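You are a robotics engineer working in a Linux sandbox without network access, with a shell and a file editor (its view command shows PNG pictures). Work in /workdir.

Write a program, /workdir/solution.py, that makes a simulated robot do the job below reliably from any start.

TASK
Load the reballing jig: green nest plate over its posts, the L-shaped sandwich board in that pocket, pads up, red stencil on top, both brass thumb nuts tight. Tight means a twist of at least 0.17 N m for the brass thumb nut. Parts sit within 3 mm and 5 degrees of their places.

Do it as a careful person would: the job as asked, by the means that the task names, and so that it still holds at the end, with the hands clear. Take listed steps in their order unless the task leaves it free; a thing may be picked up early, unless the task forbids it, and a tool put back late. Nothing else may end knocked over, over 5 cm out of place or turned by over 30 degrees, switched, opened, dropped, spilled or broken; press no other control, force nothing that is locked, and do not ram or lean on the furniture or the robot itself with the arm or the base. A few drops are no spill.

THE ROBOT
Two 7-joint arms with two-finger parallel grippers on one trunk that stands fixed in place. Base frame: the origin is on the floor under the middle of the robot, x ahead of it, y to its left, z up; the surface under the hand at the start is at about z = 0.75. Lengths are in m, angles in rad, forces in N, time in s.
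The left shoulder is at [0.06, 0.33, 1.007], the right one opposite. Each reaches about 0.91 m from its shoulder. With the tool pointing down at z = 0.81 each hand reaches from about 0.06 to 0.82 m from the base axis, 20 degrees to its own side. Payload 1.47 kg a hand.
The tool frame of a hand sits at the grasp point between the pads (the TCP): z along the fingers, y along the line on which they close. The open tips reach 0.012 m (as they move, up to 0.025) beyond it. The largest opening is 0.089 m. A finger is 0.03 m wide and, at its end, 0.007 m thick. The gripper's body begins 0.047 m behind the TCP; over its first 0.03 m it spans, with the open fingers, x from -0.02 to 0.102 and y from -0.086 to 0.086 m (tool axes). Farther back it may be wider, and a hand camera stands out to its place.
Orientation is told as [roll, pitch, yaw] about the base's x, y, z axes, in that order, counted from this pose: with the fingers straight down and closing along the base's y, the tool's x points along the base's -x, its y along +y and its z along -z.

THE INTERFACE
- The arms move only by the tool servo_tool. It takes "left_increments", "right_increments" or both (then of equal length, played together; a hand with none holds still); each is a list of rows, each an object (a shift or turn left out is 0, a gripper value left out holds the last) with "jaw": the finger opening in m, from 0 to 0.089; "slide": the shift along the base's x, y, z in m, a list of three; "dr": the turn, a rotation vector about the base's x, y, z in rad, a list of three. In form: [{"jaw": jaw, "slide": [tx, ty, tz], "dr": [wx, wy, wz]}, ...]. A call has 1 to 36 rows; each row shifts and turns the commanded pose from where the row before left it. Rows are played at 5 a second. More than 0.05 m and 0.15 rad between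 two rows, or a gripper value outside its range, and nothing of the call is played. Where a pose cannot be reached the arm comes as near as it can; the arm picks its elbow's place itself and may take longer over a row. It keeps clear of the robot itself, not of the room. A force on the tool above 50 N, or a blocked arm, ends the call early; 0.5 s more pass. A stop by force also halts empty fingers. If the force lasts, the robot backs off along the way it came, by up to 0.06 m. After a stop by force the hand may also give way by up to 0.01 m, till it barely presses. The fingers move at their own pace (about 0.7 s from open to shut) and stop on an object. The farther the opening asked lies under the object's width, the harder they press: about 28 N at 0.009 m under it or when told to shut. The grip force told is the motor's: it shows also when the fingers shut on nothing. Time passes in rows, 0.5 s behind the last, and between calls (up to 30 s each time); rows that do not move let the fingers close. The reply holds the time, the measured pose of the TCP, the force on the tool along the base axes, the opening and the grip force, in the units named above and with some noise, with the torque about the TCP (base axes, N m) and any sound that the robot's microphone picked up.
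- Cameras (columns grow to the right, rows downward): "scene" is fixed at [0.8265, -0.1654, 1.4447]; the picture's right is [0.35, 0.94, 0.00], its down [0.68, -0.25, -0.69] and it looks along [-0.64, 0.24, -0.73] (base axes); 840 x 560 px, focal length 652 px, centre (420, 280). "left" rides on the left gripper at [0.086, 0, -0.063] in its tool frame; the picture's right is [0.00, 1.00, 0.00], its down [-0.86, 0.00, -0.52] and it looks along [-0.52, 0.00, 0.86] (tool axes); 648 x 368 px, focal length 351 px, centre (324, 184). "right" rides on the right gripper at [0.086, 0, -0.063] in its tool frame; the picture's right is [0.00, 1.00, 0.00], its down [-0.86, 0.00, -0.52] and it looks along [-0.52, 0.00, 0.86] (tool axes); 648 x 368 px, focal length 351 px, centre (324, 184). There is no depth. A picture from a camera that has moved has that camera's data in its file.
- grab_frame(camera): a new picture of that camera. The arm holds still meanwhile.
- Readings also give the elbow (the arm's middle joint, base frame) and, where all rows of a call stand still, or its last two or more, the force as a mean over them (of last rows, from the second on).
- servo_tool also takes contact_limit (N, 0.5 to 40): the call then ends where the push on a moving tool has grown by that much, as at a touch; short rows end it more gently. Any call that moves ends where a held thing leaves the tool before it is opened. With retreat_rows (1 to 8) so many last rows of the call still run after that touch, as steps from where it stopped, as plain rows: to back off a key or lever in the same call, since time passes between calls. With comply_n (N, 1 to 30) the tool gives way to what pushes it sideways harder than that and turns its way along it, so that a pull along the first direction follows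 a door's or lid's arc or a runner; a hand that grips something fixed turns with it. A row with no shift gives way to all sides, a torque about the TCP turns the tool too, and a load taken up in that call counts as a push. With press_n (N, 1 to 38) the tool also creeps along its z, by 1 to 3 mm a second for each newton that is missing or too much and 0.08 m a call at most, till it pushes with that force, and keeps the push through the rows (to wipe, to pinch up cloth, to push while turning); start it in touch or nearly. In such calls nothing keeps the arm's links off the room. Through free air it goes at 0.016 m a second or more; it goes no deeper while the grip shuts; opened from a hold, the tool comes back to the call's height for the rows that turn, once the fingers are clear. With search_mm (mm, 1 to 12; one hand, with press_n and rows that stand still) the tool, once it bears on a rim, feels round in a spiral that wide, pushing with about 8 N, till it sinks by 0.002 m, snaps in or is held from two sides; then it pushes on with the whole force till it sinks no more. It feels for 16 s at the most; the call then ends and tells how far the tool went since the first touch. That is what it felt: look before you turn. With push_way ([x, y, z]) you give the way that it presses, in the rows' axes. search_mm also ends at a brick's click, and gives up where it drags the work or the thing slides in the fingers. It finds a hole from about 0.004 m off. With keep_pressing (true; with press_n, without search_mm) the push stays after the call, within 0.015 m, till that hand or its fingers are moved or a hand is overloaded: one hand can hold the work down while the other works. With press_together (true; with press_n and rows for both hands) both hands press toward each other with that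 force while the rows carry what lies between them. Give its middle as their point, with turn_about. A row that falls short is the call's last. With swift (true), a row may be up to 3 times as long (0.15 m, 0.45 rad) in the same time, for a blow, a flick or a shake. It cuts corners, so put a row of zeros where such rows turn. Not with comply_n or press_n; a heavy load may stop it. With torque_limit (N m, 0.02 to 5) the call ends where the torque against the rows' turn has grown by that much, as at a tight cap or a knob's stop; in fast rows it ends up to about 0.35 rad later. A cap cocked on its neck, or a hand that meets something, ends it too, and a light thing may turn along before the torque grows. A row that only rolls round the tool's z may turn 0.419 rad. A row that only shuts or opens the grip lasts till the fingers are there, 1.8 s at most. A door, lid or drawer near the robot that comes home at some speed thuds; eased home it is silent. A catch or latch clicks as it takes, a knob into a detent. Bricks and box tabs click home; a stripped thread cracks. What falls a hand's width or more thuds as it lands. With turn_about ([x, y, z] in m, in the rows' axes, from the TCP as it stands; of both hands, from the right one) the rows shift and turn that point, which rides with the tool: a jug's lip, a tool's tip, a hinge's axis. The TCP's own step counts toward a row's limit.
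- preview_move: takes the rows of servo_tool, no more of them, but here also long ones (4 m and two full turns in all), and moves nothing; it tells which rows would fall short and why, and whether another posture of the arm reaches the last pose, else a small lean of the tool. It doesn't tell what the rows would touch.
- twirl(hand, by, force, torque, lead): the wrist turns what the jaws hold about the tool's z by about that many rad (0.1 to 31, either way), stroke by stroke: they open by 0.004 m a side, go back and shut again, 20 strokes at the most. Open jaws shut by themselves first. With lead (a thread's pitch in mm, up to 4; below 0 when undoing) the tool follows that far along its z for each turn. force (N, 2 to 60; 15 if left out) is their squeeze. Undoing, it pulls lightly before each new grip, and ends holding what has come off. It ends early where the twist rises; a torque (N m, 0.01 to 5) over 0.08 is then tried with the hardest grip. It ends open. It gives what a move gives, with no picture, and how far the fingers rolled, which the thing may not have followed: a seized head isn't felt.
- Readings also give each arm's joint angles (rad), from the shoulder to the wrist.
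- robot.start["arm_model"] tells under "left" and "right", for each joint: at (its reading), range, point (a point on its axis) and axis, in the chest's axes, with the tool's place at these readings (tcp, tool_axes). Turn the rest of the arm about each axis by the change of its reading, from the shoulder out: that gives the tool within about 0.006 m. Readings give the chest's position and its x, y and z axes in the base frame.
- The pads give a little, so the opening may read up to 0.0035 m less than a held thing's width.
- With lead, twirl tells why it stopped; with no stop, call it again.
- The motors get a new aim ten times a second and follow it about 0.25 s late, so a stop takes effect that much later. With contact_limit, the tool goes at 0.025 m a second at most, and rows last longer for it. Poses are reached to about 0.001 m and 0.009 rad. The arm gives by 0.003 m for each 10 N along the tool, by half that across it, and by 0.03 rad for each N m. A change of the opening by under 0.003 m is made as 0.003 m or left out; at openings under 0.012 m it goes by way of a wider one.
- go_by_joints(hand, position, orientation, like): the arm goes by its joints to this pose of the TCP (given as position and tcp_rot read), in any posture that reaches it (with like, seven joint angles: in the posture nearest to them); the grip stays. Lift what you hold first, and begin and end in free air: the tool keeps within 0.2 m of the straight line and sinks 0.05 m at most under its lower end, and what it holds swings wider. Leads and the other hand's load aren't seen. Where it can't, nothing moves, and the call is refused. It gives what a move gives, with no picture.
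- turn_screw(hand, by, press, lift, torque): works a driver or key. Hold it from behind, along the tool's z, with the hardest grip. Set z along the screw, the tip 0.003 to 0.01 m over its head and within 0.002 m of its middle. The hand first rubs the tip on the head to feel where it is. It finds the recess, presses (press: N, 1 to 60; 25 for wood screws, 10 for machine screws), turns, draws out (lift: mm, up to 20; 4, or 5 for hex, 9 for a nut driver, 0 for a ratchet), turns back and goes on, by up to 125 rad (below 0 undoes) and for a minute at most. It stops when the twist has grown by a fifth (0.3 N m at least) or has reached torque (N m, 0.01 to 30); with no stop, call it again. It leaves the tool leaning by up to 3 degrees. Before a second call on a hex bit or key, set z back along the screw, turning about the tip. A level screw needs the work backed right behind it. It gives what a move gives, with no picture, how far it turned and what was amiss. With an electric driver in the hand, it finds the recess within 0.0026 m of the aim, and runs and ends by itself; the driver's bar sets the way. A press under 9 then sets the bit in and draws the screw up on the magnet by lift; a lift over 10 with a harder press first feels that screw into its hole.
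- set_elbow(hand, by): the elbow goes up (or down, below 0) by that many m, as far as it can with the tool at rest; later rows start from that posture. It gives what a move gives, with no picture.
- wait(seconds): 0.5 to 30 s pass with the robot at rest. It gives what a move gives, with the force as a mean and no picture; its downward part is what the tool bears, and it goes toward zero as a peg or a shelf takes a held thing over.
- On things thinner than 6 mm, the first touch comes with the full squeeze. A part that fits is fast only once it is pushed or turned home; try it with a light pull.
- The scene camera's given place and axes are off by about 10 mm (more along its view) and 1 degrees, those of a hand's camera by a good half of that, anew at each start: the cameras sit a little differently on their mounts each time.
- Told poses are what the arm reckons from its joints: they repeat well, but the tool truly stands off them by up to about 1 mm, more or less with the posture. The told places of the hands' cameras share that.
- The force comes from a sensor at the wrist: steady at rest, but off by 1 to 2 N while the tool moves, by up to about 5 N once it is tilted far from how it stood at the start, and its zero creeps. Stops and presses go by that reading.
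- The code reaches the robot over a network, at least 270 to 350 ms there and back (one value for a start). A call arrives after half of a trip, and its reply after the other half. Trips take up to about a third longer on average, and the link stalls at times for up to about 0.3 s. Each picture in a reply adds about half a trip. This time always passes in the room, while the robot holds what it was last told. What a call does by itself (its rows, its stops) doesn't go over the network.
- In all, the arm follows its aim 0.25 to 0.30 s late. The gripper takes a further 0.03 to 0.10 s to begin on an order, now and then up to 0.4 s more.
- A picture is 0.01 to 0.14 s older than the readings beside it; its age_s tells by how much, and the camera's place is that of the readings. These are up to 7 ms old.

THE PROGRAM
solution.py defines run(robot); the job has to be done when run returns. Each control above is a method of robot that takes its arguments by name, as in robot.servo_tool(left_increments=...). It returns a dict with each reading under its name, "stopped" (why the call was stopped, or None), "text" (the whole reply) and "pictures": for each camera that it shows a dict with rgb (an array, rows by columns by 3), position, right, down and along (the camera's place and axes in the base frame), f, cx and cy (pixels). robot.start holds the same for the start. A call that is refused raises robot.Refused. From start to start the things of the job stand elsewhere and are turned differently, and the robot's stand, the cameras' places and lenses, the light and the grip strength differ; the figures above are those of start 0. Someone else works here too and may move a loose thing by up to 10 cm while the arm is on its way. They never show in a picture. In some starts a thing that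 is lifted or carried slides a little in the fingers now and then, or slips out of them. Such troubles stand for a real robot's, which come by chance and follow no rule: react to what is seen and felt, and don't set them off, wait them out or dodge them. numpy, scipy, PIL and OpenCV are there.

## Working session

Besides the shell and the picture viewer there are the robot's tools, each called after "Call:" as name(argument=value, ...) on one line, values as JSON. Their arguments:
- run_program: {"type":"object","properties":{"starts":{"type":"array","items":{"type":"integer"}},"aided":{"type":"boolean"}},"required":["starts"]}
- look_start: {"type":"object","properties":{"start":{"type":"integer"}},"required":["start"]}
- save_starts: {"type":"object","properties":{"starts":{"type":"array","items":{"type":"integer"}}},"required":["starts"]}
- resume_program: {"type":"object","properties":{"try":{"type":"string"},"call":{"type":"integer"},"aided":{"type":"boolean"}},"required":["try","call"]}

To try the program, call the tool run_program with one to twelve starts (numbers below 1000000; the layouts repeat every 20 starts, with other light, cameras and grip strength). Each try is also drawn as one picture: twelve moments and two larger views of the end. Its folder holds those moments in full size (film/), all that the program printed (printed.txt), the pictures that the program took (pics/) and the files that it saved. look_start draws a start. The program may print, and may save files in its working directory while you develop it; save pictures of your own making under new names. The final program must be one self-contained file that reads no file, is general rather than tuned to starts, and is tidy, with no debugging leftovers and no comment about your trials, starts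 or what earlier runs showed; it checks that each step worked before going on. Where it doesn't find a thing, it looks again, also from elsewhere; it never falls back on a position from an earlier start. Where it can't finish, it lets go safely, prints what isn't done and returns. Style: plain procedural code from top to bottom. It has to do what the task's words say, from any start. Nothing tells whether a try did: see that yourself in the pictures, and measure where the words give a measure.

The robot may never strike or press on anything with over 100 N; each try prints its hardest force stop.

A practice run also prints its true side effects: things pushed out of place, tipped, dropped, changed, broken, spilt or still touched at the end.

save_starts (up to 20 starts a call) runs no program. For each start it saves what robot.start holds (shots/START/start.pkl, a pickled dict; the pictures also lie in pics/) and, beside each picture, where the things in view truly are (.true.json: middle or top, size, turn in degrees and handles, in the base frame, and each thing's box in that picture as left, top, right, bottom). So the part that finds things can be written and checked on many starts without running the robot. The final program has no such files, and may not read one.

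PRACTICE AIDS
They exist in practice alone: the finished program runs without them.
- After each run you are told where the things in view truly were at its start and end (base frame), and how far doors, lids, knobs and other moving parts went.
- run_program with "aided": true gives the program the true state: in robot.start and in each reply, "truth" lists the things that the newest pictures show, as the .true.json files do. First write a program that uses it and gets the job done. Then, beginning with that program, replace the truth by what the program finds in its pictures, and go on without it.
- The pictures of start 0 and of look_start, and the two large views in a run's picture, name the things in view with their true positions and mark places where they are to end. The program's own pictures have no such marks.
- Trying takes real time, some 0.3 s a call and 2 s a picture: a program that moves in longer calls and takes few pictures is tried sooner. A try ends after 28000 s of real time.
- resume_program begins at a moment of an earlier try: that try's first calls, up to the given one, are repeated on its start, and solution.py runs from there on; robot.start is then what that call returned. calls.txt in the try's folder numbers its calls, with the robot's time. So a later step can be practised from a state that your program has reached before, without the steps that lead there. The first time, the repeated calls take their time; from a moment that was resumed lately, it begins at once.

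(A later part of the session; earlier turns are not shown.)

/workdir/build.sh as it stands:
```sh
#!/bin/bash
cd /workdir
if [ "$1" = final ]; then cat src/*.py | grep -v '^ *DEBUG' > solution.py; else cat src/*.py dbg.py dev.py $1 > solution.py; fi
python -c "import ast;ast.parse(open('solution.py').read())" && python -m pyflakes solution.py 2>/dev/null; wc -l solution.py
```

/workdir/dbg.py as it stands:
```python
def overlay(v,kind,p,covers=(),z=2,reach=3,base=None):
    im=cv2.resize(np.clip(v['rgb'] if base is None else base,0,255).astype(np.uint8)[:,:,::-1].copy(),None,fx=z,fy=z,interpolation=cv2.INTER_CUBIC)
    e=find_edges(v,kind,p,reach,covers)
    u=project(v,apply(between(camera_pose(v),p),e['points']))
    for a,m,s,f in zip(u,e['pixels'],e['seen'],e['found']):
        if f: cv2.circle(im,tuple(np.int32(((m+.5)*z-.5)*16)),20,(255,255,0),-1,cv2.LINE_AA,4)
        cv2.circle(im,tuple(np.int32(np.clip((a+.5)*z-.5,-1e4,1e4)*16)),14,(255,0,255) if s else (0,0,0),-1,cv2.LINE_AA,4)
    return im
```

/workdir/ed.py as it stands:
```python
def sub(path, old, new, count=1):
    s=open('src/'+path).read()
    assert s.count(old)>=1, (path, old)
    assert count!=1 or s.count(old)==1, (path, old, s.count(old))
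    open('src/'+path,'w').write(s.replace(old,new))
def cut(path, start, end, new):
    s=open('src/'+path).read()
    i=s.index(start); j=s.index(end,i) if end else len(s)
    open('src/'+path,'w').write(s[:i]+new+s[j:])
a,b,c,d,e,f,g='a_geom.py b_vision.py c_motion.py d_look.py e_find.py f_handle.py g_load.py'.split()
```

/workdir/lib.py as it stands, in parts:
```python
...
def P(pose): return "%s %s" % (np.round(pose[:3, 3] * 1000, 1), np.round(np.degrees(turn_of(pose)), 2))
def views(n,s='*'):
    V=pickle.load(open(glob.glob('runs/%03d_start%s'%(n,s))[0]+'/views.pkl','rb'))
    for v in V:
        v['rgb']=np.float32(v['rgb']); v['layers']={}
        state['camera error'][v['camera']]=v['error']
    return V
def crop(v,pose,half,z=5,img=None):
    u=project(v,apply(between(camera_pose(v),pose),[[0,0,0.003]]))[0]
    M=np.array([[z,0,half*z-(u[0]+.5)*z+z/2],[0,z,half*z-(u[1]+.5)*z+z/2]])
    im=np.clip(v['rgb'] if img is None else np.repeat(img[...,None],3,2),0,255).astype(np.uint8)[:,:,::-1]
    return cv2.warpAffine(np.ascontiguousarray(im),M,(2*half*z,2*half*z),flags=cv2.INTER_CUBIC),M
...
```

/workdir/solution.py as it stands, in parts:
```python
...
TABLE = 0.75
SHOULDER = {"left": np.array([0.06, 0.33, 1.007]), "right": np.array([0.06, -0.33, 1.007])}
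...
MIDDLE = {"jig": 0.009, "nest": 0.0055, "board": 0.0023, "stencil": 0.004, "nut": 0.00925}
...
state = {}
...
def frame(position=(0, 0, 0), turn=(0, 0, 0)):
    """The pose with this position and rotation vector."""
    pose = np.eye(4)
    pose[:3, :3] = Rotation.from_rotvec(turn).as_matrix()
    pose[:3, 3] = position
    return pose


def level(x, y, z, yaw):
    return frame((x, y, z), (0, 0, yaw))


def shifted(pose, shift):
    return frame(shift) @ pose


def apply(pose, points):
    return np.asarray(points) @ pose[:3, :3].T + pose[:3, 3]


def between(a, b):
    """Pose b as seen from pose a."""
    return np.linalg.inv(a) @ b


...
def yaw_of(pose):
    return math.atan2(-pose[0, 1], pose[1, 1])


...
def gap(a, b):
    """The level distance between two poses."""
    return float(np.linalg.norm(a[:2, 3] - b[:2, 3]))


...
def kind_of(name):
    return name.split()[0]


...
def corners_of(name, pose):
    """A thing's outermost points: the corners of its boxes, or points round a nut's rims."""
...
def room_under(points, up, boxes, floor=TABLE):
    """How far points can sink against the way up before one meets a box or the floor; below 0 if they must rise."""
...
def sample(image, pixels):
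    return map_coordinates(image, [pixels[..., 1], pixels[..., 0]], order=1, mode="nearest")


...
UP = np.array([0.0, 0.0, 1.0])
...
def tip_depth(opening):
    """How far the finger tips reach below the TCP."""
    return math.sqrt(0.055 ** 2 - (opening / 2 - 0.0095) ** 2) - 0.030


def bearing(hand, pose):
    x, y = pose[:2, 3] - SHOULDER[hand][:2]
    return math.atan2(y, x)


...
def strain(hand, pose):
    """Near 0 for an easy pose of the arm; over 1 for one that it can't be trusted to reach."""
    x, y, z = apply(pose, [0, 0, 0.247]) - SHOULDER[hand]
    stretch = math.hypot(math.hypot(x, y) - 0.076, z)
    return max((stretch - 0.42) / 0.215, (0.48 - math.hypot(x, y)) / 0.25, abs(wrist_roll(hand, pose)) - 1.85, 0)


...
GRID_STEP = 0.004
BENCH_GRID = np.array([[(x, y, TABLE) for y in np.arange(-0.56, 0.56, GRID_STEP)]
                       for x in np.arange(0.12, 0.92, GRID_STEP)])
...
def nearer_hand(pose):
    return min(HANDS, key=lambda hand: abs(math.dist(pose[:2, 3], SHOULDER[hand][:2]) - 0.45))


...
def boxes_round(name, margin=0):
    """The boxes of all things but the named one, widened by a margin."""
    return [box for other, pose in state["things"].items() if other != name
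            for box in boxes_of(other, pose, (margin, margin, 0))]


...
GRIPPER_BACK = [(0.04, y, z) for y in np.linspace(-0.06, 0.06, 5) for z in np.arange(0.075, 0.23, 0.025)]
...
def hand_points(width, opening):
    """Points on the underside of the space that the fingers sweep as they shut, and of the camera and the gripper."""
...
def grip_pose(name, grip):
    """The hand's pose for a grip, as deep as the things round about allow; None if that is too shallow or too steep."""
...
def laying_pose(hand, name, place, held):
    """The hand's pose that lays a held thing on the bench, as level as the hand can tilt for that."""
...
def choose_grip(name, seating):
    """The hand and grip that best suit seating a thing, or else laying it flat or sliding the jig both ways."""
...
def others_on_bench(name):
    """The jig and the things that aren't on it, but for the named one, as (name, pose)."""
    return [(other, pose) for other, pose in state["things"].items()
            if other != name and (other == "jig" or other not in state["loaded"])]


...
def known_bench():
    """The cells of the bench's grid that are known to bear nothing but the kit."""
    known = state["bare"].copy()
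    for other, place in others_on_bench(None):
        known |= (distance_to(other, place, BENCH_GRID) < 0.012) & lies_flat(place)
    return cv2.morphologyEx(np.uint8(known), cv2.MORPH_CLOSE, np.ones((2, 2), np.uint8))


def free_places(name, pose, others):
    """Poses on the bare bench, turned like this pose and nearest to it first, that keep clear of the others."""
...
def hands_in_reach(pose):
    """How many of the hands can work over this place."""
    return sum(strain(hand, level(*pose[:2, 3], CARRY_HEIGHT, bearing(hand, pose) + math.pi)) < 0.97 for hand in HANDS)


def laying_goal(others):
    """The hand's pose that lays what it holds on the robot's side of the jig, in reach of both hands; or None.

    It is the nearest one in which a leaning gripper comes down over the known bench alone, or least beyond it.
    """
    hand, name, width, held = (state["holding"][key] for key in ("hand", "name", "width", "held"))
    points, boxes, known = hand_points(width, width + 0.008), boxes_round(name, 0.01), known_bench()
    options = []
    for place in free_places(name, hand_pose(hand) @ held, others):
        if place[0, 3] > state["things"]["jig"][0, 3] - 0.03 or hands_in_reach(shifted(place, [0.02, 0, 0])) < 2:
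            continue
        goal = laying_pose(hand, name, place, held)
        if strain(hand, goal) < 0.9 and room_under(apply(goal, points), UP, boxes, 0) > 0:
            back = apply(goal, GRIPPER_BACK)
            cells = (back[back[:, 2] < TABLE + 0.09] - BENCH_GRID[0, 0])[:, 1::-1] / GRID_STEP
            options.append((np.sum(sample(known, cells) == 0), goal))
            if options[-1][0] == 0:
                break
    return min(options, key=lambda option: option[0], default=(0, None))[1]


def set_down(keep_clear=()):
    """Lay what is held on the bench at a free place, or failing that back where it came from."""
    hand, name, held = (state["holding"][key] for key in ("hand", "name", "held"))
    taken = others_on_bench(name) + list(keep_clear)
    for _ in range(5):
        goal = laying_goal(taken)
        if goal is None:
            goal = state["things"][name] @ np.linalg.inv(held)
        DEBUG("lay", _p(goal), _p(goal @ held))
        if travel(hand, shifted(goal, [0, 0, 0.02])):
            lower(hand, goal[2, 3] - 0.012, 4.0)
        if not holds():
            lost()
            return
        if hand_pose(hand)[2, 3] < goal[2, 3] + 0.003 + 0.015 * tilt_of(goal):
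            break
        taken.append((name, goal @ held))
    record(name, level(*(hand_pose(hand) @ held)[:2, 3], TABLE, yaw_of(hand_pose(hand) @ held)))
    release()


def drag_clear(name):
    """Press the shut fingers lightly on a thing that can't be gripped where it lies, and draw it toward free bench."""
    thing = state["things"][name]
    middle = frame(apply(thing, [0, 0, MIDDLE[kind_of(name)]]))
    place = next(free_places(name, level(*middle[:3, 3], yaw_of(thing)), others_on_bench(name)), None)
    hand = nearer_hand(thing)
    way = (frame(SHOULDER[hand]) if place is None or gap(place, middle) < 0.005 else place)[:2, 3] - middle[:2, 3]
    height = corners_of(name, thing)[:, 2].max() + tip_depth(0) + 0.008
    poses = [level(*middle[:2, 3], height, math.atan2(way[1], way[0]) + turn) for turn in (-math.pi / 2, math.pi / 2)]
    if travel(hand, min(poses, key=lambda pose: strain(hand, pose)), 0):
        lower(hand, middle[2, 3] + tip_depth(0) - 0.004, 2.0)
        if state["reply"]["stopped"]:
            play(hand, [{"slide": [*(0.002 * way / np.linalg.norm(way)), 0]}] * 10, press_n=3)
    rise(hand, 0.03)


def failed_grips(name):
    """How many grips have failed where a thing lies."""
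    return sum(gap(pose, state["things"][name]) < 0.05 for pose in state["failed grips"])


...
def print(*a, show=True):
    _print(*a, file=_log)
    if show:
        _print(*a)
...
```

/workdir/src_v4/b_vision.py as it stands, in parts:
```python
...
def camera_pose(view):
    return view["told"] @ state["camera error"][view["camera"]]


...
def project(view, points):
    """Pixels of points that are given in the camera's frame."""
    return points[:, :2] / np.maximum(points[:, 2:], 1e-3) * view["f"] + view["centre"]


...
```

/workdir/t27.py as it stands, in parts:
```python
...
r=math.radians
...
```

View /workdir/v/a.png

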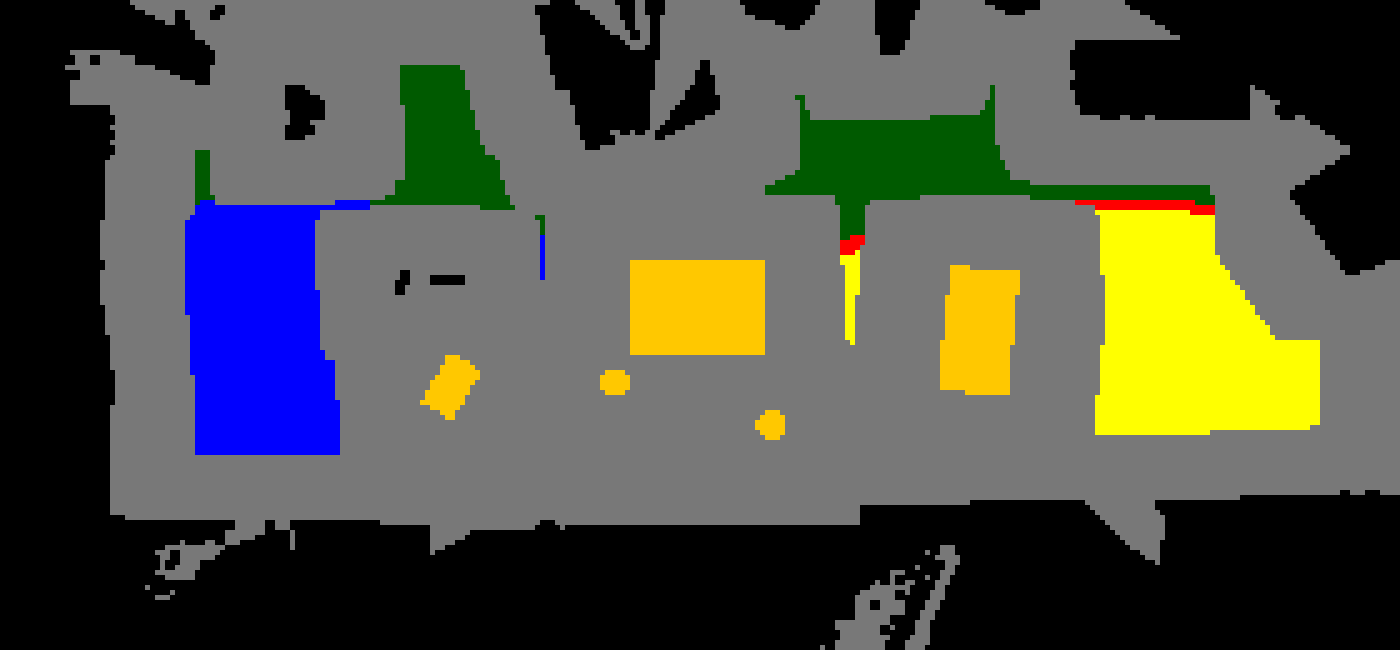

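```bash
cd /workdir && grep -v '^   \.' runs/037_start1059/debug.txt | sed 's/np.float64//g' | cut -c1-175 | sed -n '/^\[1127\] grip/,$p' | grep -v "tilt [0-9]* middle" | head -70; grep -n "slipped" -B4 runs/037_start1059/debug.txt | cut -c1-210
```

```text
[1127] grip right {'place': (0, 0, 0, 0.055), 'side': 3.141592653589793, 'lean': 0.36, 'slack': 0.012, 'margin': 0.004}
[1145] #38 measure nest right [681.6  13.3 787.4] [ 18.12 -17.52  88.94] share 1.00 | [-1.6 -0.4  0.7] [-0.   -0.   -0.05]
      TRUE [0.682, 0.012, 0.793] yaw -90.0 tilt 23 [0.768, 0.817]
[1158] reached {'place': (0, 0, 0, 0.055), 'side': 3.141592653589793, 'lean': 0.36, 'slack': 0.012, 'margin': 0.004} -0.0 0.0001 [ -1.8   0.  -24.4] [  -3.26    0.   -179.97]
The nest has slipped out of the fingers.
[1184] #39 examined nest left [681.5  14.7 787.5] [ 17.82 -17.61  87.62] share 0.98 | [-11.7  -0.1  37.5] [ 35.1    0.18 175.35]
      TRUE [0.683, 0.012, 0.793] yaw -91.0 tilt 23 [0.768, 0.817]
[1184] grip right {'place': (0, 0, 0, 0.055), 'side': 3.141592653589793, 'lean': 0.36, 'slack': 0.012, 'margin': 0.004}
[1202] #40 measure nest right [682.2  13.5 787.5] [ 17.82 -17.6   87.55] share 1.00 | [-1.1 -0.7  0.5] [ 0.   -0.   -0.07]
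      TRUE [0.683, 0.012, 0.793] yaw -91.0 tilt 23 [0.768, 0.817]
[1214] reached {'place': (0, 0, 0, 0.055), 'side': 3.141592653589793, 'lean': 0.36, 'slack': 0.012, 'margin': 0.004} -0.0008 0.0005 [ -1.    0.  -24.7] [  -3.16    0.   -179.9
[1218] lay [682.2   3.8 810.3] [ 16.1   16.36 -90.1 ] [682.2  13.5 787.5] [ 17.82 -17.6   87.55]
[1250] #41 examined nest left [682.1  14.9 787.4] [ 18.01 -17.5   87.77] share 0.99 | [ 1.6  0.5 37.4] [  0.45 -22.68  -0.31]
      TRUE [0.683, 0.012, 0.793] yaw -91.0 tilt 23 [0.768, 0.817]
[1250] grip right {'place': (0, 0, 0, 0.055), 'side': 3.141592653589793, 'lean': 0.36, 'slack': 0.012, 'margin': 0.004}
[1268] #42 measure nest right [682.4  13.3 787.4] [ 18.01 -17.49  87.7 ] share 0.99 | [-1.5 -0.4  0.6] [-0.   -0.   -0.07]
      TRUE [0.683, 0.012, 0.793] yaw -91.0 tilt 23 [0.768, 0.817]
[1278] reached {'place': (0, 0, 0, 0.055), 'side': 3.141592653589793, 'lean': 0.36, 'slack': 0.012, 'margin': 0.004} -0.0007 -0.0 [ -1.1  -0.  -24.2] [  -3.22   -0.   -179.97]
[1283] lay [682.5   3.7 809.7] [ 15.95  16.51 -89.95] [682.4  13.3 787.4] [ 18.01 -17.49  87.7 ]
[1316] #43 examined nest left [683.2  14.7 787.6] [ 18.01 -17.73  87.82] share 0.98 | [ 1.2 -0.1 37.6] [  0.32 -22.82  -0.18]
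      TRUE [0.684, 0.012, 0.793] yaw -91.0 tilt 23 [0.768, 0.817]
[1316] grip right {'place': (0, 0, 0, 0.055), 'side': 3.141592653589793, 'lean': 0.36, 'slack': 0.012, 'margin': 0.004}
[1334] #44 measure nest right [683.7  13.2 787.6] [ 18.01 -17.72  87.79] share 1.00 | [-1.4 -0.6  0.6] [-0.   -0.   -0.03]
      TRUE [0.684, 0.012, 0.793] yaw -91.0 tilt 23 [0.768, 0.817]
[1347] reached {'place': (0, 0, 0, 0.055), 'side': 3.141592653589793, 'lean': 0.36, 'slack': 0.012, 'margin': 0.004} -0.0006 0.0001 [ -1.2   0.  -24.4] [  -3.45    0.   -179.9
[1352] lay [683.7   3.4 810. ] [ 16.06  16.38 -89.84] [683.7  13.2 787.6] [ 18.01 -17.72  87.79]
[1384] #45 examined nest left [684.1  14.8 787.7] [ 17.89 -17.67  88.06] share 0.99 | [ 1.5  0.7 37.7] [  0.3 -22.7   0.1]
      TRUE [0.685, 0.012, 0.793] yaw -91.0 tilt 23 [0.768, 0.817]
[1384] grip right {'place': (0, 0, 0, 0.055), 'side': 3.141592653589793, 'lean': 0.36, 'slack': 0.012, 'margin': 0.004}
[1401] #46 measure nest right [684.5  13.4 787.7] [ 17.9  -17.67  88.04] share 1.00 | [-1.2 -0.4  0.5] [ 0.   -0.   -0.01]
      TRUE [0.685, 0.012, 0.793] yaw -91.0 tilt 23 [0.768, 0.817]
[1416] reached {'place': (0, 0, 0, 0.055), 'side': 3.141592653589793, 'lean': 0.36, 'slack': 0.012, 'margin': 0.004} -0.0003 -0.0003 [ -1.5   0.  -23.9] [  -3.26   -0.   -179.
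[1420] lay [684.5   3.6 809.6] [ 16.09  16.33 -89.61] [684.5  13.4 787.7] [ 17.9  -17.67  88.04]
[1452] #47 examined nest left [685.5  14.8 787.3] [ 18.06 -17.35  87.94] share 0.99 | [ 1.3  0.1 37.3] [  0.62 -22.61   0.08]
      TRUE [0.687, 0.012, 0.793] yaw -91.0 tilt 23 [0.768, 0.817]
[1452] grip right {'place': (0, 0, 0, 0.055), 'side': 3.141592653589793, 'lean': 0.36, 'slack': 0.012, 'margin': 0.004}
[1470] #48 measure nest right [686.   13.  787.3] [ 18.07 -17.34  87.87] share 1.00 | [-1.6 -0.5  0.7] [-0.   -0.   -0.08]
      TRUE [0.687, 0.012, 0.793] yaw -91.0 tilt 23 [0.768, 0.817]
[1481] reached {'place': (0, 0, 0, 0.055), 'side': 3.141592653589793, 'lean': 0.36, 'slack': 0.012, 'margin': 0.004} -0.0002 -0.0 [ -1.6   0.  -24.2] [  -3.12   -0.   -179.97]
[1485] lay [686.1   3.  809.4] [ 15.84  16.6  -89.79] [686.   13.  787.3] [ 18.07 -17.34  87.87]
[1518] #49 examined nest left [686.4  14.9 787.5] [ 18.16 -16.95  87.91] share 0.98 | [ 1.8  0.1 37.5] [  0.93 -22.42  -0.04]
      TRUE [0.688, 0.012, 0.793] yaw -91.0 tilt 23 [0.768, 0.817]
[1518] grip right {'place': (0, 0, 0, 0.055), 'side': 3.141592653589793, 'lean': 0.36, 'slack': 0.012, 'margin': 0.004}
[1536] #50 measure nest right [686.9  13.3 787.5] [ 18.16 -16.95  87.92] share 1.00 | [-1.4 -0.5  0.6] [ 0.   -0.    0.01]
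      TRUE [0.688, 0.012, 0.793] yaw -91.0 tilt 23 [0.768, 0.817]
[1551] reached {'place': (0, 0, 0, 0.055), 'side': 3.141592653589793, 'lean': 0.36, 'slack': 0.012, 'margin': 0.004} 0.0001 -0.0 [ -1.9   0.  -24.2] [  -2.82    0.   -179.98]
[1555] lay [687.1   3.  809.5] [ 15.6   16.84 -89.75] [686.9  13.3 787.5] [ 18.16 -16.95  87.92]
The nest has slipped out of the fingers.
[1584] #51 examined nest left [689.3  15.  787.5] [ 18.3  -16.39  88.4 ] share 0.99 | [-12.    1.5  37.5] [ -34.49   -2.09 -176.39]
      TRUE [0.691, 0.012, 0.793] yaw -91.0 tilt 23 [0.768, 0.817]
[1584] grip right {'place': (0, 0, 0, 0.055), 'side': 3.141592653589793, 'lean': 0.36, 'slack': 0.012, 'margin': 0.004}
[1601] #52 measure nest right [689.9  13.4 787.5] [ 18.3  -16.4   88.43] share 1.00 | [-1.4 -0.7  0.6] [ 0.   -0.    0.03]
      TRUE [0.691, 0.012, 0.793] yaw -91.0 tilt 23 [0.768, 0.817]
[1611] reached {'place': (0, 0, 0, 0.055), 'side': 3.141592653589793, 'lean': 0.36, 'slack': 0.012, 'margin': 0.004} -0.0002 0.0 [ -1.5   0.  -24.3] [  -2.37    0.   -179.98]
The nest has slipped out of the fingers.
[1639] #53 examined nest left [728.4  34.7 760.3] [16.92 16.83 88.8 ] share 1.00 | [-31.6  37.2  10.3] [  -0.02  -33.56 -176.65]
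      TRUE [0.732, 0.034, 0.765] yaw -90.0 tilt 22 [0.75, 0.781]
[1658] #54 examined nest left [728.5  34.9 760.1] [16.79 17.34 88.65] share 1.00 | [ 0.2 -0.1 -0.2] [ 0.25  0.38 -0.19]
      TRUE [0.732, 0.034, 0.765] yaw -90.0 tilt 22 [0.75, 0.781]
The left arm falls short; it starts anew from an easy posture.
[1701] #55 examined nest left [728.5  34.7 760.1] [16.68 16.96 88.73] share 0.98 | [-0.2 -0.2 -0.6] [-0.32 -0.16  0.08]
      TRUE [0.732, 0.034, 0.765] yaw -90.0 tilt 22 [0.75, 0.781]
Stopped: I can't get the nest into its place
Not done: the nest isn't in its place, the board isn't in its place, the stencil isn't in its place, the nut 1 isn't in its place, the nut 2 isn't in its place
camera left [ 0.3 -6.3  8.9] [-0.05  0.04 -0.44] [-0.0013  0.0004  0.0009]
camera right [ 1.1  2.5 -7.8] [-0.44 -0.73 -0.5 ] [-0.0006 -0.0003  0.0002]
72-   . 153.1 put_in>take>grasp>set_opening l [691.9 187.1 772.8] rot [-0.   -0.01  1.34] F [0.2 0.1 0.5] w 0.0549 g 26 q [-0.1, 0.9, 0.5, 1.4, -0.5, 1.0, -1.3] 
73-   . 154.2 put_in>take>grasp>set_opening l [691.9 187.  772.8] rot [-0.   -0.01  1.34] F [0.3 0.1 0.1] w 0.0549 g 27 q [-0.1, 0.9, 0.5, 1.4, -0.5, 1.0, -1.3] 
74-   . 156.2 mount>put_in>take>rise l [692.1 187.1 836.3] rot [-0.   -0.01  1.34] F [ 0.5  0.  -0.8] w 0.0549 g 26 q [-0.2, 0.8, 0.6, 1.3, -0.5, 1.1, -1.3] 
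75-   . 158.5 bring_over>travel>pass_over>move l [671.7  -0.4 838.2] rot [0.   0.   1.56] F [ 0.2 -0.1  0. ] w 0.0449 g 0 q [0.3, 1.0, 0.5, 0.9, -0.4, 1.3, -0.9] stopped in row 7 (left hand): the held thing lef
76:The nest has slipped out of the fingers.
--
574-[1158] reached {'place': (0, 0, 0, 0.055), 'side': 3.141592653589793, 'lean': 0.36, 'slack': 0.012, 'margin': 0.004} -0.0 0.0001 [ -1.8   0.  -24.4] [  -3.26    0.   -179.97]
575-   . 1159.7 move_aside>take>grasp>set_opening r [682.5   3.5 809.4] rot [-0.01  0.36 -1.57] F [-0.6 -0.3  1.1] w 0.0553 g 24 q [0.2, 0.9, 0.3, 1.2, 0.1, 0.9, -1.2] 
576-   . 1160.8 move_aside>take>grasp>set_opening r [682.5   3.5 809.4] rot [-0.01  0.36 -1.57] F [-0.4 -0.1  0.8] w 0.0553 g 25 q [0.2, 0.9, 0.3, 1.2, 0.1, 0.9, -1.2] 
577-   . 1162.7 mount>move_aside>take>rise r [682.3   3.5 854.6] rot [-0.01  0.36 -1.57] F [-0.1  0.3  0.2] w 0.0452 g 0 q [0.2, 0.9, 0.3, 1.2, 0.1, 1.0, -1.2] stopped in row 5 (right hand): the held thing left
578:The nest has slipped out of the fingers.
--
779-[1555] lay [687.1   3.  809.5] [ 15.6   16.84 -89.75] [686.9  13.3 787.5] [ 18.16 -16.95  87.92]
780-   . 1556.8 set_down>travel>pass_over>move r [687.9   3.5 840.4] rot [-0.02  0.36 -1.59] F [-0.6  0.2 -0.8] w 0.0553 g 25 q [0.2, 0.9, 0.3, 1.1, 0.1, 1.0, -1.2] 
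781-   . 1558.5 set_down>travel>pass_over>move r [687.6   2.9 829.4] rot [-0.02  0.36 -1.59] F [-0.7  0.  -0.9] w 0.0553 g 25 q [0.2, 0.9, 0.3, 1.2, 0.1, 1.0, -1.2] 
782-   . 1560.8 move_aside>set_down>lower>rise r [688.2   3.3 815.3] rot [-0.02  0.36 -1.59] F [-1.2 -0.2  2.6] w 0.0456 g 0 q [0.2, 1.0, 0.3, 1.2, 0.1, 0.9, -1.2] stopped in row 9 (right hand): the held thing 
783:The nest has slipped out of the fingers.
--
805-[1611] reached {'place': (0, 0, 0, 0.055), 'side': 3.141592653589793, 'lean': 0.36, 'slack': 0.012, 'margin': 0.004} -0.0002 0.0 [ -1.5   0.  -24.3] [  -2.37    0.   -179.98]
806-   . 1612.0 move_aside>take>grasp>set_opening r [691.9   3.7 809.4] rot [-0.02  0.36 -1.58] F [-0.2  0.1  0. ] w 0.0549 g 25 q [0.2, 1.0, 0.3, 1.1, 0.1, 1.0, -1.2] 
807-   . 1613.1 move_aside>take>grasp>set_opening r [691.8   3.7 809.4] rot [-0.02  0.36 -1.58] F [-0.3  0.1  0. ] w 0.0549 g 25 q [0.2, 1.0, 0.3, 1.1, 0.1, 1.0, -1.2] 
808-   . 1614.7 mount>move_aside>take>rise r [691.7   3.5 854.8] rot [-0.03  0.36 -1.58] F [-0.6  0.2 -0.1] w 0.0452 g 0 q [0.2, 0.9, 0.3, 1.1, 0.1, 1.0, -1.2] stopped in row 4 (right hand): the held thing left
809:The nest has slipped out of the fingers.
```

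```bash
cd /workdir && cat > /tmp/e3.py <<'EOF'
exec(open('ed.py').read())
cut(f,'def laying_goal','def set_down','''def laying_goal(others):
    """The hand's pose that lays what it holds on the robot's side of the jig, best in reach of both hands; or None.

    It is the nearest one in which a leaning gripper comes down over the known bench alone, or least beyond it.
    """
    hand, name, width, held = (state["holding"][key] for key in ("hand", "name", "width", "held"))
    points, boxes, known = hand_points(width, width + 0.008), boxes_round(name, 0.01), known_bench()
    options = []
    for hands, place in product((2, 1), free_places(name, hand_pose(hand) @ held, others)):
        if place[0, 3] > state["things"]["jig"][0, 3] - 0.03 or hands_in_reach(shifted(place, [0.02, 0, 0])) != hands:
            continue
        goal = laying_pose(hand, name, place, held)
        if strain(hand, goal) < 0.9 and room_under(apply(goal, points), UP, boxes, 0) > 0:
            back = apply(goal, GRIPPER_BACK)
            cells = (back[back[:, 2] < TABLE + 0.09] - BENCH_GRID[0, 0])[:, 1::-1] / GRID_STEP
            options.append((np.sum(sample(known, cells) == 0), goal))
            if options[-1][0] == 0:
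                break
    return min(options, key=lambda option: option[0], default=(0, None))[1]


''')
cut(f,'def drag_clear','def failed_grips','''def drag_clear(name):
    """Press the shut fingers lightly on a thing that can't be gripped where it lies, and draw it toward free bench."""
    thing = state["things"][name]
    middle = frame(apply(thing, [0, 0, MIDDLE[kind_of(name)]]))
    places = free_places(name, level(*middle[:3, 3], yaw_of(thing)), others_on_bench(name))
    place = next(filter(hands_in_reach, places), None)
    hand = nearer_hand(thing)
    way = (frame(SHOULDER[hand]) if place is None or gap(place, middle) < 0.005 else place)[:2, 3] - middle[:2, 3]
    tips = level(*middle[:2, 3], corners_of(name, thing)[:, 2].max() + 0.008, bearing(hand, middle))
    heading = math.atan2(way[1], way[0]) - bearing(hand, middle)
    poses = [tips @ frame(turn=(0, -lean, 0)) @ level(0, 0, tip_depth(0), heading + turn)
             for lean in (0, 0.15, 0.3) for turn in (-math.pi / 2, math.pi / 2)]
    if travel(hand, min(poses, key=lambda pose: max(strain(hand, pose), 0.92)), 0):
        lower(hand, middle[2, 3] + tip_depth(0) - 0.004, 2.0)
        if state["reply"]["stopped"]:
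            play(hand, [{"slide": [*(0.002 * way / np.linalg.norm(way)), 0]}] * 10, press_n=3)
    rise(hand, 0.03)


''')
EOF
python /tmp/e3.py; ./build.sh final; awk 'length>120' solution.py; python lint.py; cat slip.py; cat > t28.py <<'EOF'
__name__='x'
exec(open('t27.py').read())
import time
hand,grip=choose_grip('nest',False); g=grip_pose('nest',grip); held=between(g,state['things']['nest'])
state['holding']=dict(hand=hand,name='nest',width=.055,held=held)
hand_pose=lambda h: shifted(g,[0,0,.04])
t=time.time(); goal=laying_goal(others_on_bench('nest')); print(P(goal),P(goal@held),time.time()-t)
state['things']['nest']=frame((.7285,.0347,.7601),np.radians([16.68,16.96,88.73])); state['holding']=None
print(choose_grip('nest',False))
def travel(h,p,o): print(h,P(p),strain(h,p),p[:3,2]); return True
def lower(*a): state['reply']={'stopped':1}
def play(h,r,**k): print(r[0])
def rise(*a): pass
drag_clear('nest')
EOF
python t28.py
```

```text
1677 solution.py
unused ['run'] dups []
run UNDEFINED {'trouble'}


import random as _r
_play, _drops = play, {}
DROPS = {"nest": 1, "board": 2, "stencil": 1, "nut 1": 2, "nut 2": 2}
def play(hand, rows, **options):
    h = state["holding"]
    way = sum(np.linalg.norm(row.get("slide", [0, 0, 0])) for row in rows)
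    if h and h["hand"] == hand and _drops.get(h["name"], 0) < DROPS.get(h["name"], 0) and way > 0.005 and holds() and len(rows) < 33:
        if _r.random() < (0.25 if way < 0.08 else 0.6):
            _drops[h["name"]] = _drops.get(h["name"], 0) + 1
            k = _r.randrange(len(rows) - 1)
            reply = _play(hand, rows[:k] + [dict(rows[k], jaw=h["width"] + 0.003)] + rows[k + 1:k + 2] + [{"slide": [0, 0, 0]}], **options)
            _play(hand, [{"jaw": h["width"] - SQUEEZE}]); reply = _play(hand, [{"slide": [0, 0, 0]}])
            reply["stopped"] = "test drop"
            print("TEST DROP", h["name"], "at", _p(hand_pose(hand)), show=False)
            return reply
    return _play(hand, rows, **options)
[ 640.  -324.7  773.3] [ -2.11  -2.21 -87.18] [ 640. -324.  750.] [-0.   0.  92.8] 0.3265202045440674
(None, None)
left [724.   37.6 811.8] [ -7.52 -15.46   4.33] 0.8193221637685033 [-0.2705  0.1191  0.9553]
{'slide': [np.float64(-0.0001522405666081729), np.float64(0.0019941972845931824), 0]}
```

```bash
cd /workdir && ./build.sh slip.py
```

```text
1790 solution.py
```

Call:
run_program(starts=[1059,1079,1099,1119,1085,1105,1125,1145], aided=true)

```text
start 1059: the program ran to its end; ended at 411 s after 188 calls; force stops 0; side effects: none; picture: runs/038_start1059/film.png
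truly, at the start (base frame, m): green nest plate middle [0.691, 0.187, 0.755], turned -103.0 degrees; sandwich board middle [0.609, 0.197, 0.752], turned 149.0 degrees; red stencil middle [0.653, -0.225, 0.754], turned 174.0 degrees; brass thumb nut middle [0.612, 0.065, 0.757], turned -150.0 degrees; brass thumb nut middle [0.578, -0.059, 0.757], turned 77.0 degrees; reballing jig middle [0.715, 0.02, 0.774], turned -90.0 degrees
truly, at the end (base frame, m): green nest plate middle [0.676, 0.001, 0.773], turned -90.0 degrees; sandwich board middle [0.669, 0.095, 0.752], turned 50.0 degrees; red stencil middle [0.653, -0.225, 0.754], turned 174.0 degrees; brass thumb nut middle [0.612, 0.065, 0.757], turned -150.0 degrees; brass thumb nut middle [0.578, -0.059, 0.757], turned 77.0 degrees
truly, parts that move: second right small parts cabinet drawer slides from 0 (shut) to 125 (open) mm: 0 at the start, 0 to 0 on the way, 0 at the end; third right small parts cabinet drawer slides from 0 (shut) to 125 (open) mm: 0 at the start, 0 to 0 on the way, 0 at the end; bottom right small parts cabinet drawer slides from 0 (shut) to 125 (open) mm: 0 at the start, 0 to 0 on the way, 0 at the end
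The left camera fits its views to 0.35 px.
The right camera fits its views to 0.35 px.
The nest has slipped out of the fingers.
The nest is in its place.
The board has slipped out of the fingers.
Stopped: I can't find the board
Not done: the board isn't in its place, the stencil isn't in its place, the nut 1 isn't in its place, the nut 2 isn't in its place

start 1079: the program ran to its end; ended at 1126 s after 448 calls; force stops 0; side effects: none; picture: runs/038_start1079/film.png
truly, at the start (base frame, m): green nest plate middle [0.691, 0.187, 0.755], turned -103.0 degrees; sandwich board middle [0.609, 0.197, 0.752], turned 149.0 degrees; red stencil middle [0.653, -0.225, 0.754], turned 174.0 degrees; brass thumb nut middle [0.612, 0.065, 0.757], turned -150.0 degrees; brass thumb nut middle [0.578, -0.059, 0.757], turned 77.0 degrees; reballing jig middle [0.715, 0.02, 0.774], turned -90.0 degrees
truly, at the end (base frame, m): green nest plate middle [0.712, 0.014, 0.773], turned -91.0 degrees; red stencil middle [0.712, 0.013, 0.783], turned -90.0 degrees; brass thumb nut middle [0.712, 0.053, 0.794], turned -158.0 degrees; brass thumb nut middle [0.711, -0.025, 0.794], turned 26.0 degrees
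The left camera fits its views to 0.61 px.
The right camera fits its views to 0.35 px.
The nest has slipped out of the fingers.
The nest is in its place.
The board has slipped out of the fingers.
The board has slipped out of the fingers.
The board is in its place.
The stencil is in its place.
The nut 1 has slipped out of the fingers.
The nut 1 has slipped out of the fingers.
The nut 1 is in its place.
The nut 2 is in its place.
The jig is loaded and both nuts are tight.

start 1099: the program ran to its end; ended at 1447 s after 588 calls; force stops 0; side effects: none; picture: runs/038_start1099/film.png
truly, at the start (base frame, m): green nest plate middle [0.691, 0.187, 0.755], turned -103.0 degrees; sandwich board middle [0.609, 0.197, 0.752], turned 149.0 degrees; red stencil middle [0.653, -0.225, 0.754], turned 174.0 degrees; brass thumb nut middle [0.612, 0.065, 0.757], turned -150.0 degrees; brass thumb nut middle [0.578, -0.059, 0.757], turned 77.0 degrees; reballing jig middle [0.715, 0.02, 0.774], turned -90.0 degrees
truly, at the end (base frame, m): green nest plate middle [0.718, 0.013, 0.773], turned -91.0 degrees; red stencil middle [0.718, 0.013, 0.783], turned -91.0 degrees; brass thumb nut middle [0.719, 0.052, 0.794], turned -146.0 degrees; brass thumb nut middle [0.717, -0.026, 0.794], turned 27.0 degrees
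The left camera fits its views to 0.45 px.
The right camera fits its views to 0.39 px.
The nest has slipped out of the fingers.
The nest is in its place.
The board doesn't sit right.
The board doesn't sit right.
The fingers didn't get hold of the board.
The fingers didn't get hold of the board.
The board is in its place.
The stencil is in its place.
The nut 1 has slipped out of the fingers.
The nut 1 has slipped out of the fingers.
The nut 1 is in its place.
The nut 2 is in its place.
The jig is loaded and both nuts are tight.

start 1119: the program ran to its end; ended at 1627 s after 673 calls; force stops 0; side effects: none; picture: runs/038_start1119/film.png
truly, at the start (base frame, m): green nest plate middle [0.691, 0.187, 0.755], turned -103.0 degrees; sandwich board middle [0.609, 0.197, 0.752], turned 149.0 degrees; red stencil middle [0.653, -0.225, 0.754], turned 174.0 degrees; brass thumb nut middle [0.612, 0.065, 0.757], turned -150.0 degrees; brass thumb nut middle [0.578, -0.059, 0.757], turned 77.0 degrees; reballing jig middle [0.715, 0.02, 0.774], turned -90.0 degrees
truly, at the end (base frame, m): green nest plate middle [0.711, 0.017, 0.773], turned -91.0 degrees; red stencil middle [0.711, 0.017, 0.783], turned -91.0 degrees; brass thumb nut middle [0.712, 0.056, 0.794], turned -5.0 degrees; brass thumb nut middle [0.71, -0.022, 0.794], turned 8.0 degrees
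The left camera fits its views to 0.36 px.
The right camera fits its views to 0.19 px.
The nest has slipped out of the fingers.
The nest is in its place.
The fingers didn't get hold of the board.
The board has slipped out of the fingers.
The board has slipped out of the fingers.
The board is in its place.
The stencil has slipped out of the fingers.
The stencil has slipped out of the fingers.
The stencil has slipped out of the fingers.
The stencil is in its place.
The nut 1 has slipped out of the fingers.
The nut 1 has slipped out of the fingers.
The nut 1 has slipped out of the fingers.
The nut 1 is in its place.
The nut 2 has slipped out of the fingers.
The nut 2 is in its place.
The jig is loaded and both nuts are tight.

start 1085: the program ran to its end; ended at 1593 s after 653 calls; force stops 0; side effects: none; picture: runs/038_start1085/film.png
truly, at the start (base frame, m): green nest plate middle [0.618, 0.205, 0.755], turned 124.0 degrees; sandwich board middle [0.587, -0.018, 0.752], turned -135.0 degrees; red stencil middle [0.667, -0.13, 0.754], turned -5.0 degrees; brass thumb nut middle [0.641, -0.224, 0.757], turned 81.0 degrees; brass thumb nut middle [0.58, 0.11, 0.757], turned -68.0 degrees; reballing jig middle [0.715, 0.02, 0.774], turned -90.0 degrees
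truly, at the end (base frame, m): green nest plate middle [0.711, 0.017, 0.773], turned -90.0 degrees; red stencil middle [0.711, 0.017, 0.783], turned -90.0 degrees; brass thumb nut middle [0.711, -0.022, 0.794], turned 8.0 degrees; brass thumb nut middle [0.711, 0.056, 0.794], turned 92.0 degrees
truly, parts that move: third right small parts cabinet drawer slides from 0 (shut) to 125 (open) mm: 0 at the start, 0 to 0 on the way, 0 at the end
The left camera fits its views to 0.22 px.
The right camera fits its views to 0.26 px.
The nest has slipped out of the fingers.
The nest is in its place.
The board has slipped out of the fingers.
The board is in its place.
The stencil has slipped out of the fingers.
The fingers didn't get hold of the stencil.
The stencil is in its place.
The nut 1 has slipped out of the fingers.
The nut 1 has slipped out of the fingers.
The nut 1 is in its place.
The nut 2 has slipped out of the fingers.
The nut 2 has slipped out of the fingers.
The nut 2 is in its place.
The jig is loaded and both nuts are tight.

start 1105: the program ran to its end; ended at 528 s after 248 calls; force stops 0; side effects: none; picture: runs/038_start1105/film.png
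truly, at the start (base frame, m): green nest plate middle [0.618, 0.205, 0.755], turned 124.0 degrees; sandwich board middle [0.587, -0.018, 0.752], turned -135.0 degrees; red stencil middle [0.667, -0.13, 0.754], turned -5.0 degrees; brass thumb nut middle [0.641, -0.224, 0.757], turned 81.0 degrees; brass thumb nut middle [0.58, 0.11, 0.757], turned -68.0 degrees; reballing jig middle [0.715, 0.02, 0.774], turned -90.0 degrees
truly, at the end (base frame, m): green nest plate middle [0.674, 0.005, 0.773], turned -90.0 degrees; sandwich board middle [0.555, -0.004, 0.752], turned -124.0 degrees; red stencil middle [0.667, -0.13, 0.754], turned -5.0 degrees; brass thumb nut middle [0.641, -0.224, 0.757], turned 81.0 degrees; brass thumb nut middle [0.58, 0.11, 0.757], turned -68.0 degrees
truly, parts that move: second right small parts cabinet drawer slides from 0 (shut) to 125 (open) mm: 0 at the start, 0 to 0 on the way, 0 at the end; third right small parts cabinet drawer slides from 0 (shut) to 125 (open) mm: 0 at the start, 0 to 0 on the way, 0 at the end; bottom right small parts cabinet drawer slides from 0 (shut) to 125 (open) mm: 0 at the start, 0 to 0 on the way, 0 at the end; third third small parts cabinet drawer slides from 0 (shut) to 125 (open) mm: 0 at the start, 0 to 0 on the way, 0 at the end
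The left camera fits its views to 0.26 px.
The right camera fits its views to 0.26 px.
The board has slipped out of the fingers.
The nest has slipped out of the fingers.
The nest is in its place.
Stopped: I can't find the board
Not done: the board isn't in its place, the stencil isn't in its place, the nut 1 isn't in its place, the nut 2 isn't in its place

start 1125: the program ran to its end; ended at 481 s after 220 calls; force stops 0; side effects: none; picture: runs/038_start1125/film.png
truly, at the start (base frame, m): green nest plate middle [0.618, 0.205, 0.755], turned 124.0 degrees; sandwich board middle [0.587, -0.018, 0.752], turned -135.0 degrees; red stencil middle [0.667, -0.13, 0.754], turned -5.0 degrees; brass thumb nut middle [0.641, -0.224, 0.757], turned 81.0 degrees; brass thumb nut middle [0.58, 0.11, 0.757], turned -68.0 degrees
truly, at the end (base frame, m): green nest plate middle [0.675, 0.001, 0.773], turned -90.0 degrees; sandwich board middle [0.534, 0.002, 0.752], turned -6.0 degrees; red stencil middle [0.667, -0.13, 0.754], turned -5.0 degrees; brass thumb nut middle [0.641, -0.224, 0.757], turned 81.0 degrees; brass thumb nut middle [0.58, 0.11, 0.757], turned -68.0 degrees
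truly, parts that move: third right small parts cabinet drawer slides from 0 (shut) to 125 (open) mm: 0 at the start, 0 to 0 on the way, 0 at the end; bottom right small parts cabinet drawer slides from 0 (shut) to 125 (open) mm: 0 at the start, 0 to 0 on the way, 0 at the end
The left camera fits its views to 0.21 px.
The right camera fits its views to 0.37 px.
The nest has slipped out of the fingers.
The nest is in its place.
The board has slipped out of the fingers.
Stopped: I can't find the board
Not done: the board isn't in its place, the stencil isn't in its place, the nut 1 isn't in its place, the nut 2 isn't in its place

start 1145: the program ran to its end; ended at 532 s after 237 calls; force stops 0; side effects: none; picture: runs/038_start1145/film.png
truly, at the start (base frame, m): green nest plate middle [0.618, 0.205, 0.755], turned 124.0 degrees; sandwich board middle [0.587, -0.018, 0.752], turned -135.0 degrees; red stencil middle [0.667, -0.13, 0.754], turned -5.0 degrees; brass thumb nut middle [0.641, -0.224, 0.757], turned 81.0 degrees; brass thumb nut middle [0.58, 0.11, 0.757], turned -68.0 degrees; reballing jig middle [0.715, 0.02, 0.774], turned -90.0 degrees
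truly, at the end (base frame, m): green nest plate middle [0.673, 0.005, 0.773], turned -90.0 degrees; sandwich board middle [0.593, -0.001, 0.752], turned -102.0 degrees; red stencil middle [0.667, -0.13, 0.754], turned -5.0 degrees; brass thumb nut middle [0.641, -0.224, 0.757], turned 81.0 degrees; brass thumb nut middle [0.58, 0.11, 0.757], turned -68.0 degrees
truly, parts that move: second right small parts cabinet drawer slides from 0 (shut) to 125 (open) mm: 0 at the start, 0 to 0 on the way, 0 at the end; third right small parts cabinet drawer slides from 0 (shut) to 125 (open) mm: 0 at the start, 0 to 0 on the way, 0 at the end; middle mat lid turns from 0 (shut) to 150 (open) degrees: -0 at the start, -0 to -0 on the way, -0 at the end; left mat lid turns from 0 (shut) to 150 (open) degrees: -0 at the start, -0 to -0 on the way, -0 at the end; stripper rod turns from 0 (shut) to 360 (open) degrees: 0 at the start, 0 to 0 on the way, 0 at the end; holder side jaw slides from 0 (shut) to 16 (open) mm: 0 at the start, 0 to 0 on the way, 0 at the end; bottom right small parts cabinet drawer slides from 0 (shut) to 125 (open) mm: 0 at the start, 0 to 0 on the way, 0 at the end; third third small parts cabinet drawer slides from 0 (shut) to 125 (open) mm: 0 at the start, 0 to 0 on the way, 0 at the end
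The left camera fits its views to 0.37 px.
The right camera fits its views to 0.24 px.
The nest has slipped out of the fingers.
The nest is in its place.
The board has slipped out of the fingers.
Stopped: I can't find the board
Not done: the board isn't in its place, the stencil isn't in its place, the nut 1 isn't in its place, the nut 2 isn't in its place
```

```bash
cd /workdir; for s in 1059 1105 1125 1145; do echo == $s; grep -v '^   \.' runs/038_start$s/debug.txt | sed 's/np.float64//g' | cut -c1-170 | grep -v "tilt [0-9]* middle" | grep -A14 "TEST DROP board" | head -19; done
```

```text
== 1059
TEST DROP board at [667.2  30.8 839.6] [   0.07    0.23 -104.11]
The board has slipped out of the fingers.
examined: nothing
examined: nothing
[288] survey ['board'] ['board'] []
Stopped: I can't find the board
Not done: the board isn't in its place, the stencil isn't in its place, the nut 1 isn't in its place, the nut 2 isn't in its place
camera left [-0.2 -6.   8.6] [ 0.01  0.15 -0.48] [-0.0012  0.0005  0.0015]
camera right [ 0.8  1.9 -7.7] [-0.55 -0.67 -0.47] [-0.0006  0.     -0.0002]
== 1105
== 1125
TEST DROP board at [672.4  10.9 840.4] [-0.09 -0.09 90.01]
The board has slipped out of the fingers.
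examined: nothing
examined: nothing
[360] survey ['board'] ['board'] []
Stopped: I can't find the board
Not done: the board isn't in its place, the stencil isn't in its place, the nut 1 isn't in its place, the nut 2 isn't in its place
camera left [-0.1 -3.3  8.2] [ 0.16 -0.29  0.01] [-0.0008  0.0013  0.0013]
camera right [-7.  -5.8  8.4] [-0.31  0.   -0.44] [-0.0008  0.0005  0.0003]
== 1145
TEST DROP board at [645.5   5.5 839.5] [-0.22 -0.02 77.41]
The board has slipped out of the fingers.
examined: nothing
examined: nothing
[363] survey ['board'] [] ['[ 859.8 -496.5  750. ] [-0.    0.    3.55]']
examined: nothing
[396] #23 examined board right [ 859.2 -499.3  747.6] [-29.62  43.56 -18.81] share 0.05 | [-0.7 -2.8 -2.4] [-28.31  44.54 -22.11]
      TRUE [0.593, -0.001, 0.752] yaw -102.0 tilt 180 [0.75, 0.755]
[396] #24 examined board right [ 846.3 -495.8  754.9] [  4.02 -54.03  78.22] share 0.03 | [-13.4   1.5   4.9] [  2.33 -53.74  74.95]
      TRUE [0.593, -0.001, 0.752] yaw -102.0 tilt 180 [0.75, 0.755]
[396] #25 examined board right [ 862.8 -512.1  742.7] [ 81.85   5.69 156.93] share 0.04 | [  2.  -15.8  -7.3] [ 80.62   3.1  154.1 ]
      TRUE [0.593, -0.001, 0.752] yaw -102.0 tilt 180 [0.75, 0.755]
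[408] survey ['board'] ['board'] []
Stopped: I can't find the board
Not done: the board isn't in its place, the stencil isn't in its place, the nut 1 isn't in its place, the nut 2 isn't in its place
```

```bash
cd /workdir && cat > t29.py <<'EOF'
exec(open('lib.py').read())
rows=[]
for s,xy in ((1059,(.669,.095)),(1105,(.555,-.004)),(1125,(.534,.002)),(1145,(.593,-.001))):
    V=[v for v in views(38,s) if v['camera']!='scene']; p=level(*xy,TABLE,0); ims=[]
    for v in V[::-1]:
        c=apply(between(camera_pose(v),p),[[0,0,0]]); u=project(v,c)[0]
        if c[0,2]<0.24 and 60<u[0]<588 and 50<u[1]<300 and len(ims)<4: ims.append(crop(v,p,55,3)[0])
    ims+=[np.zeros((330,330,3),np.uint8)]*(4-len(ims)); rows.append(np.hstack(ims))
cv2.imwrite('v/a.png',np.vstack(rows))
EOF
python t29.py
```

```text
(no output)
```

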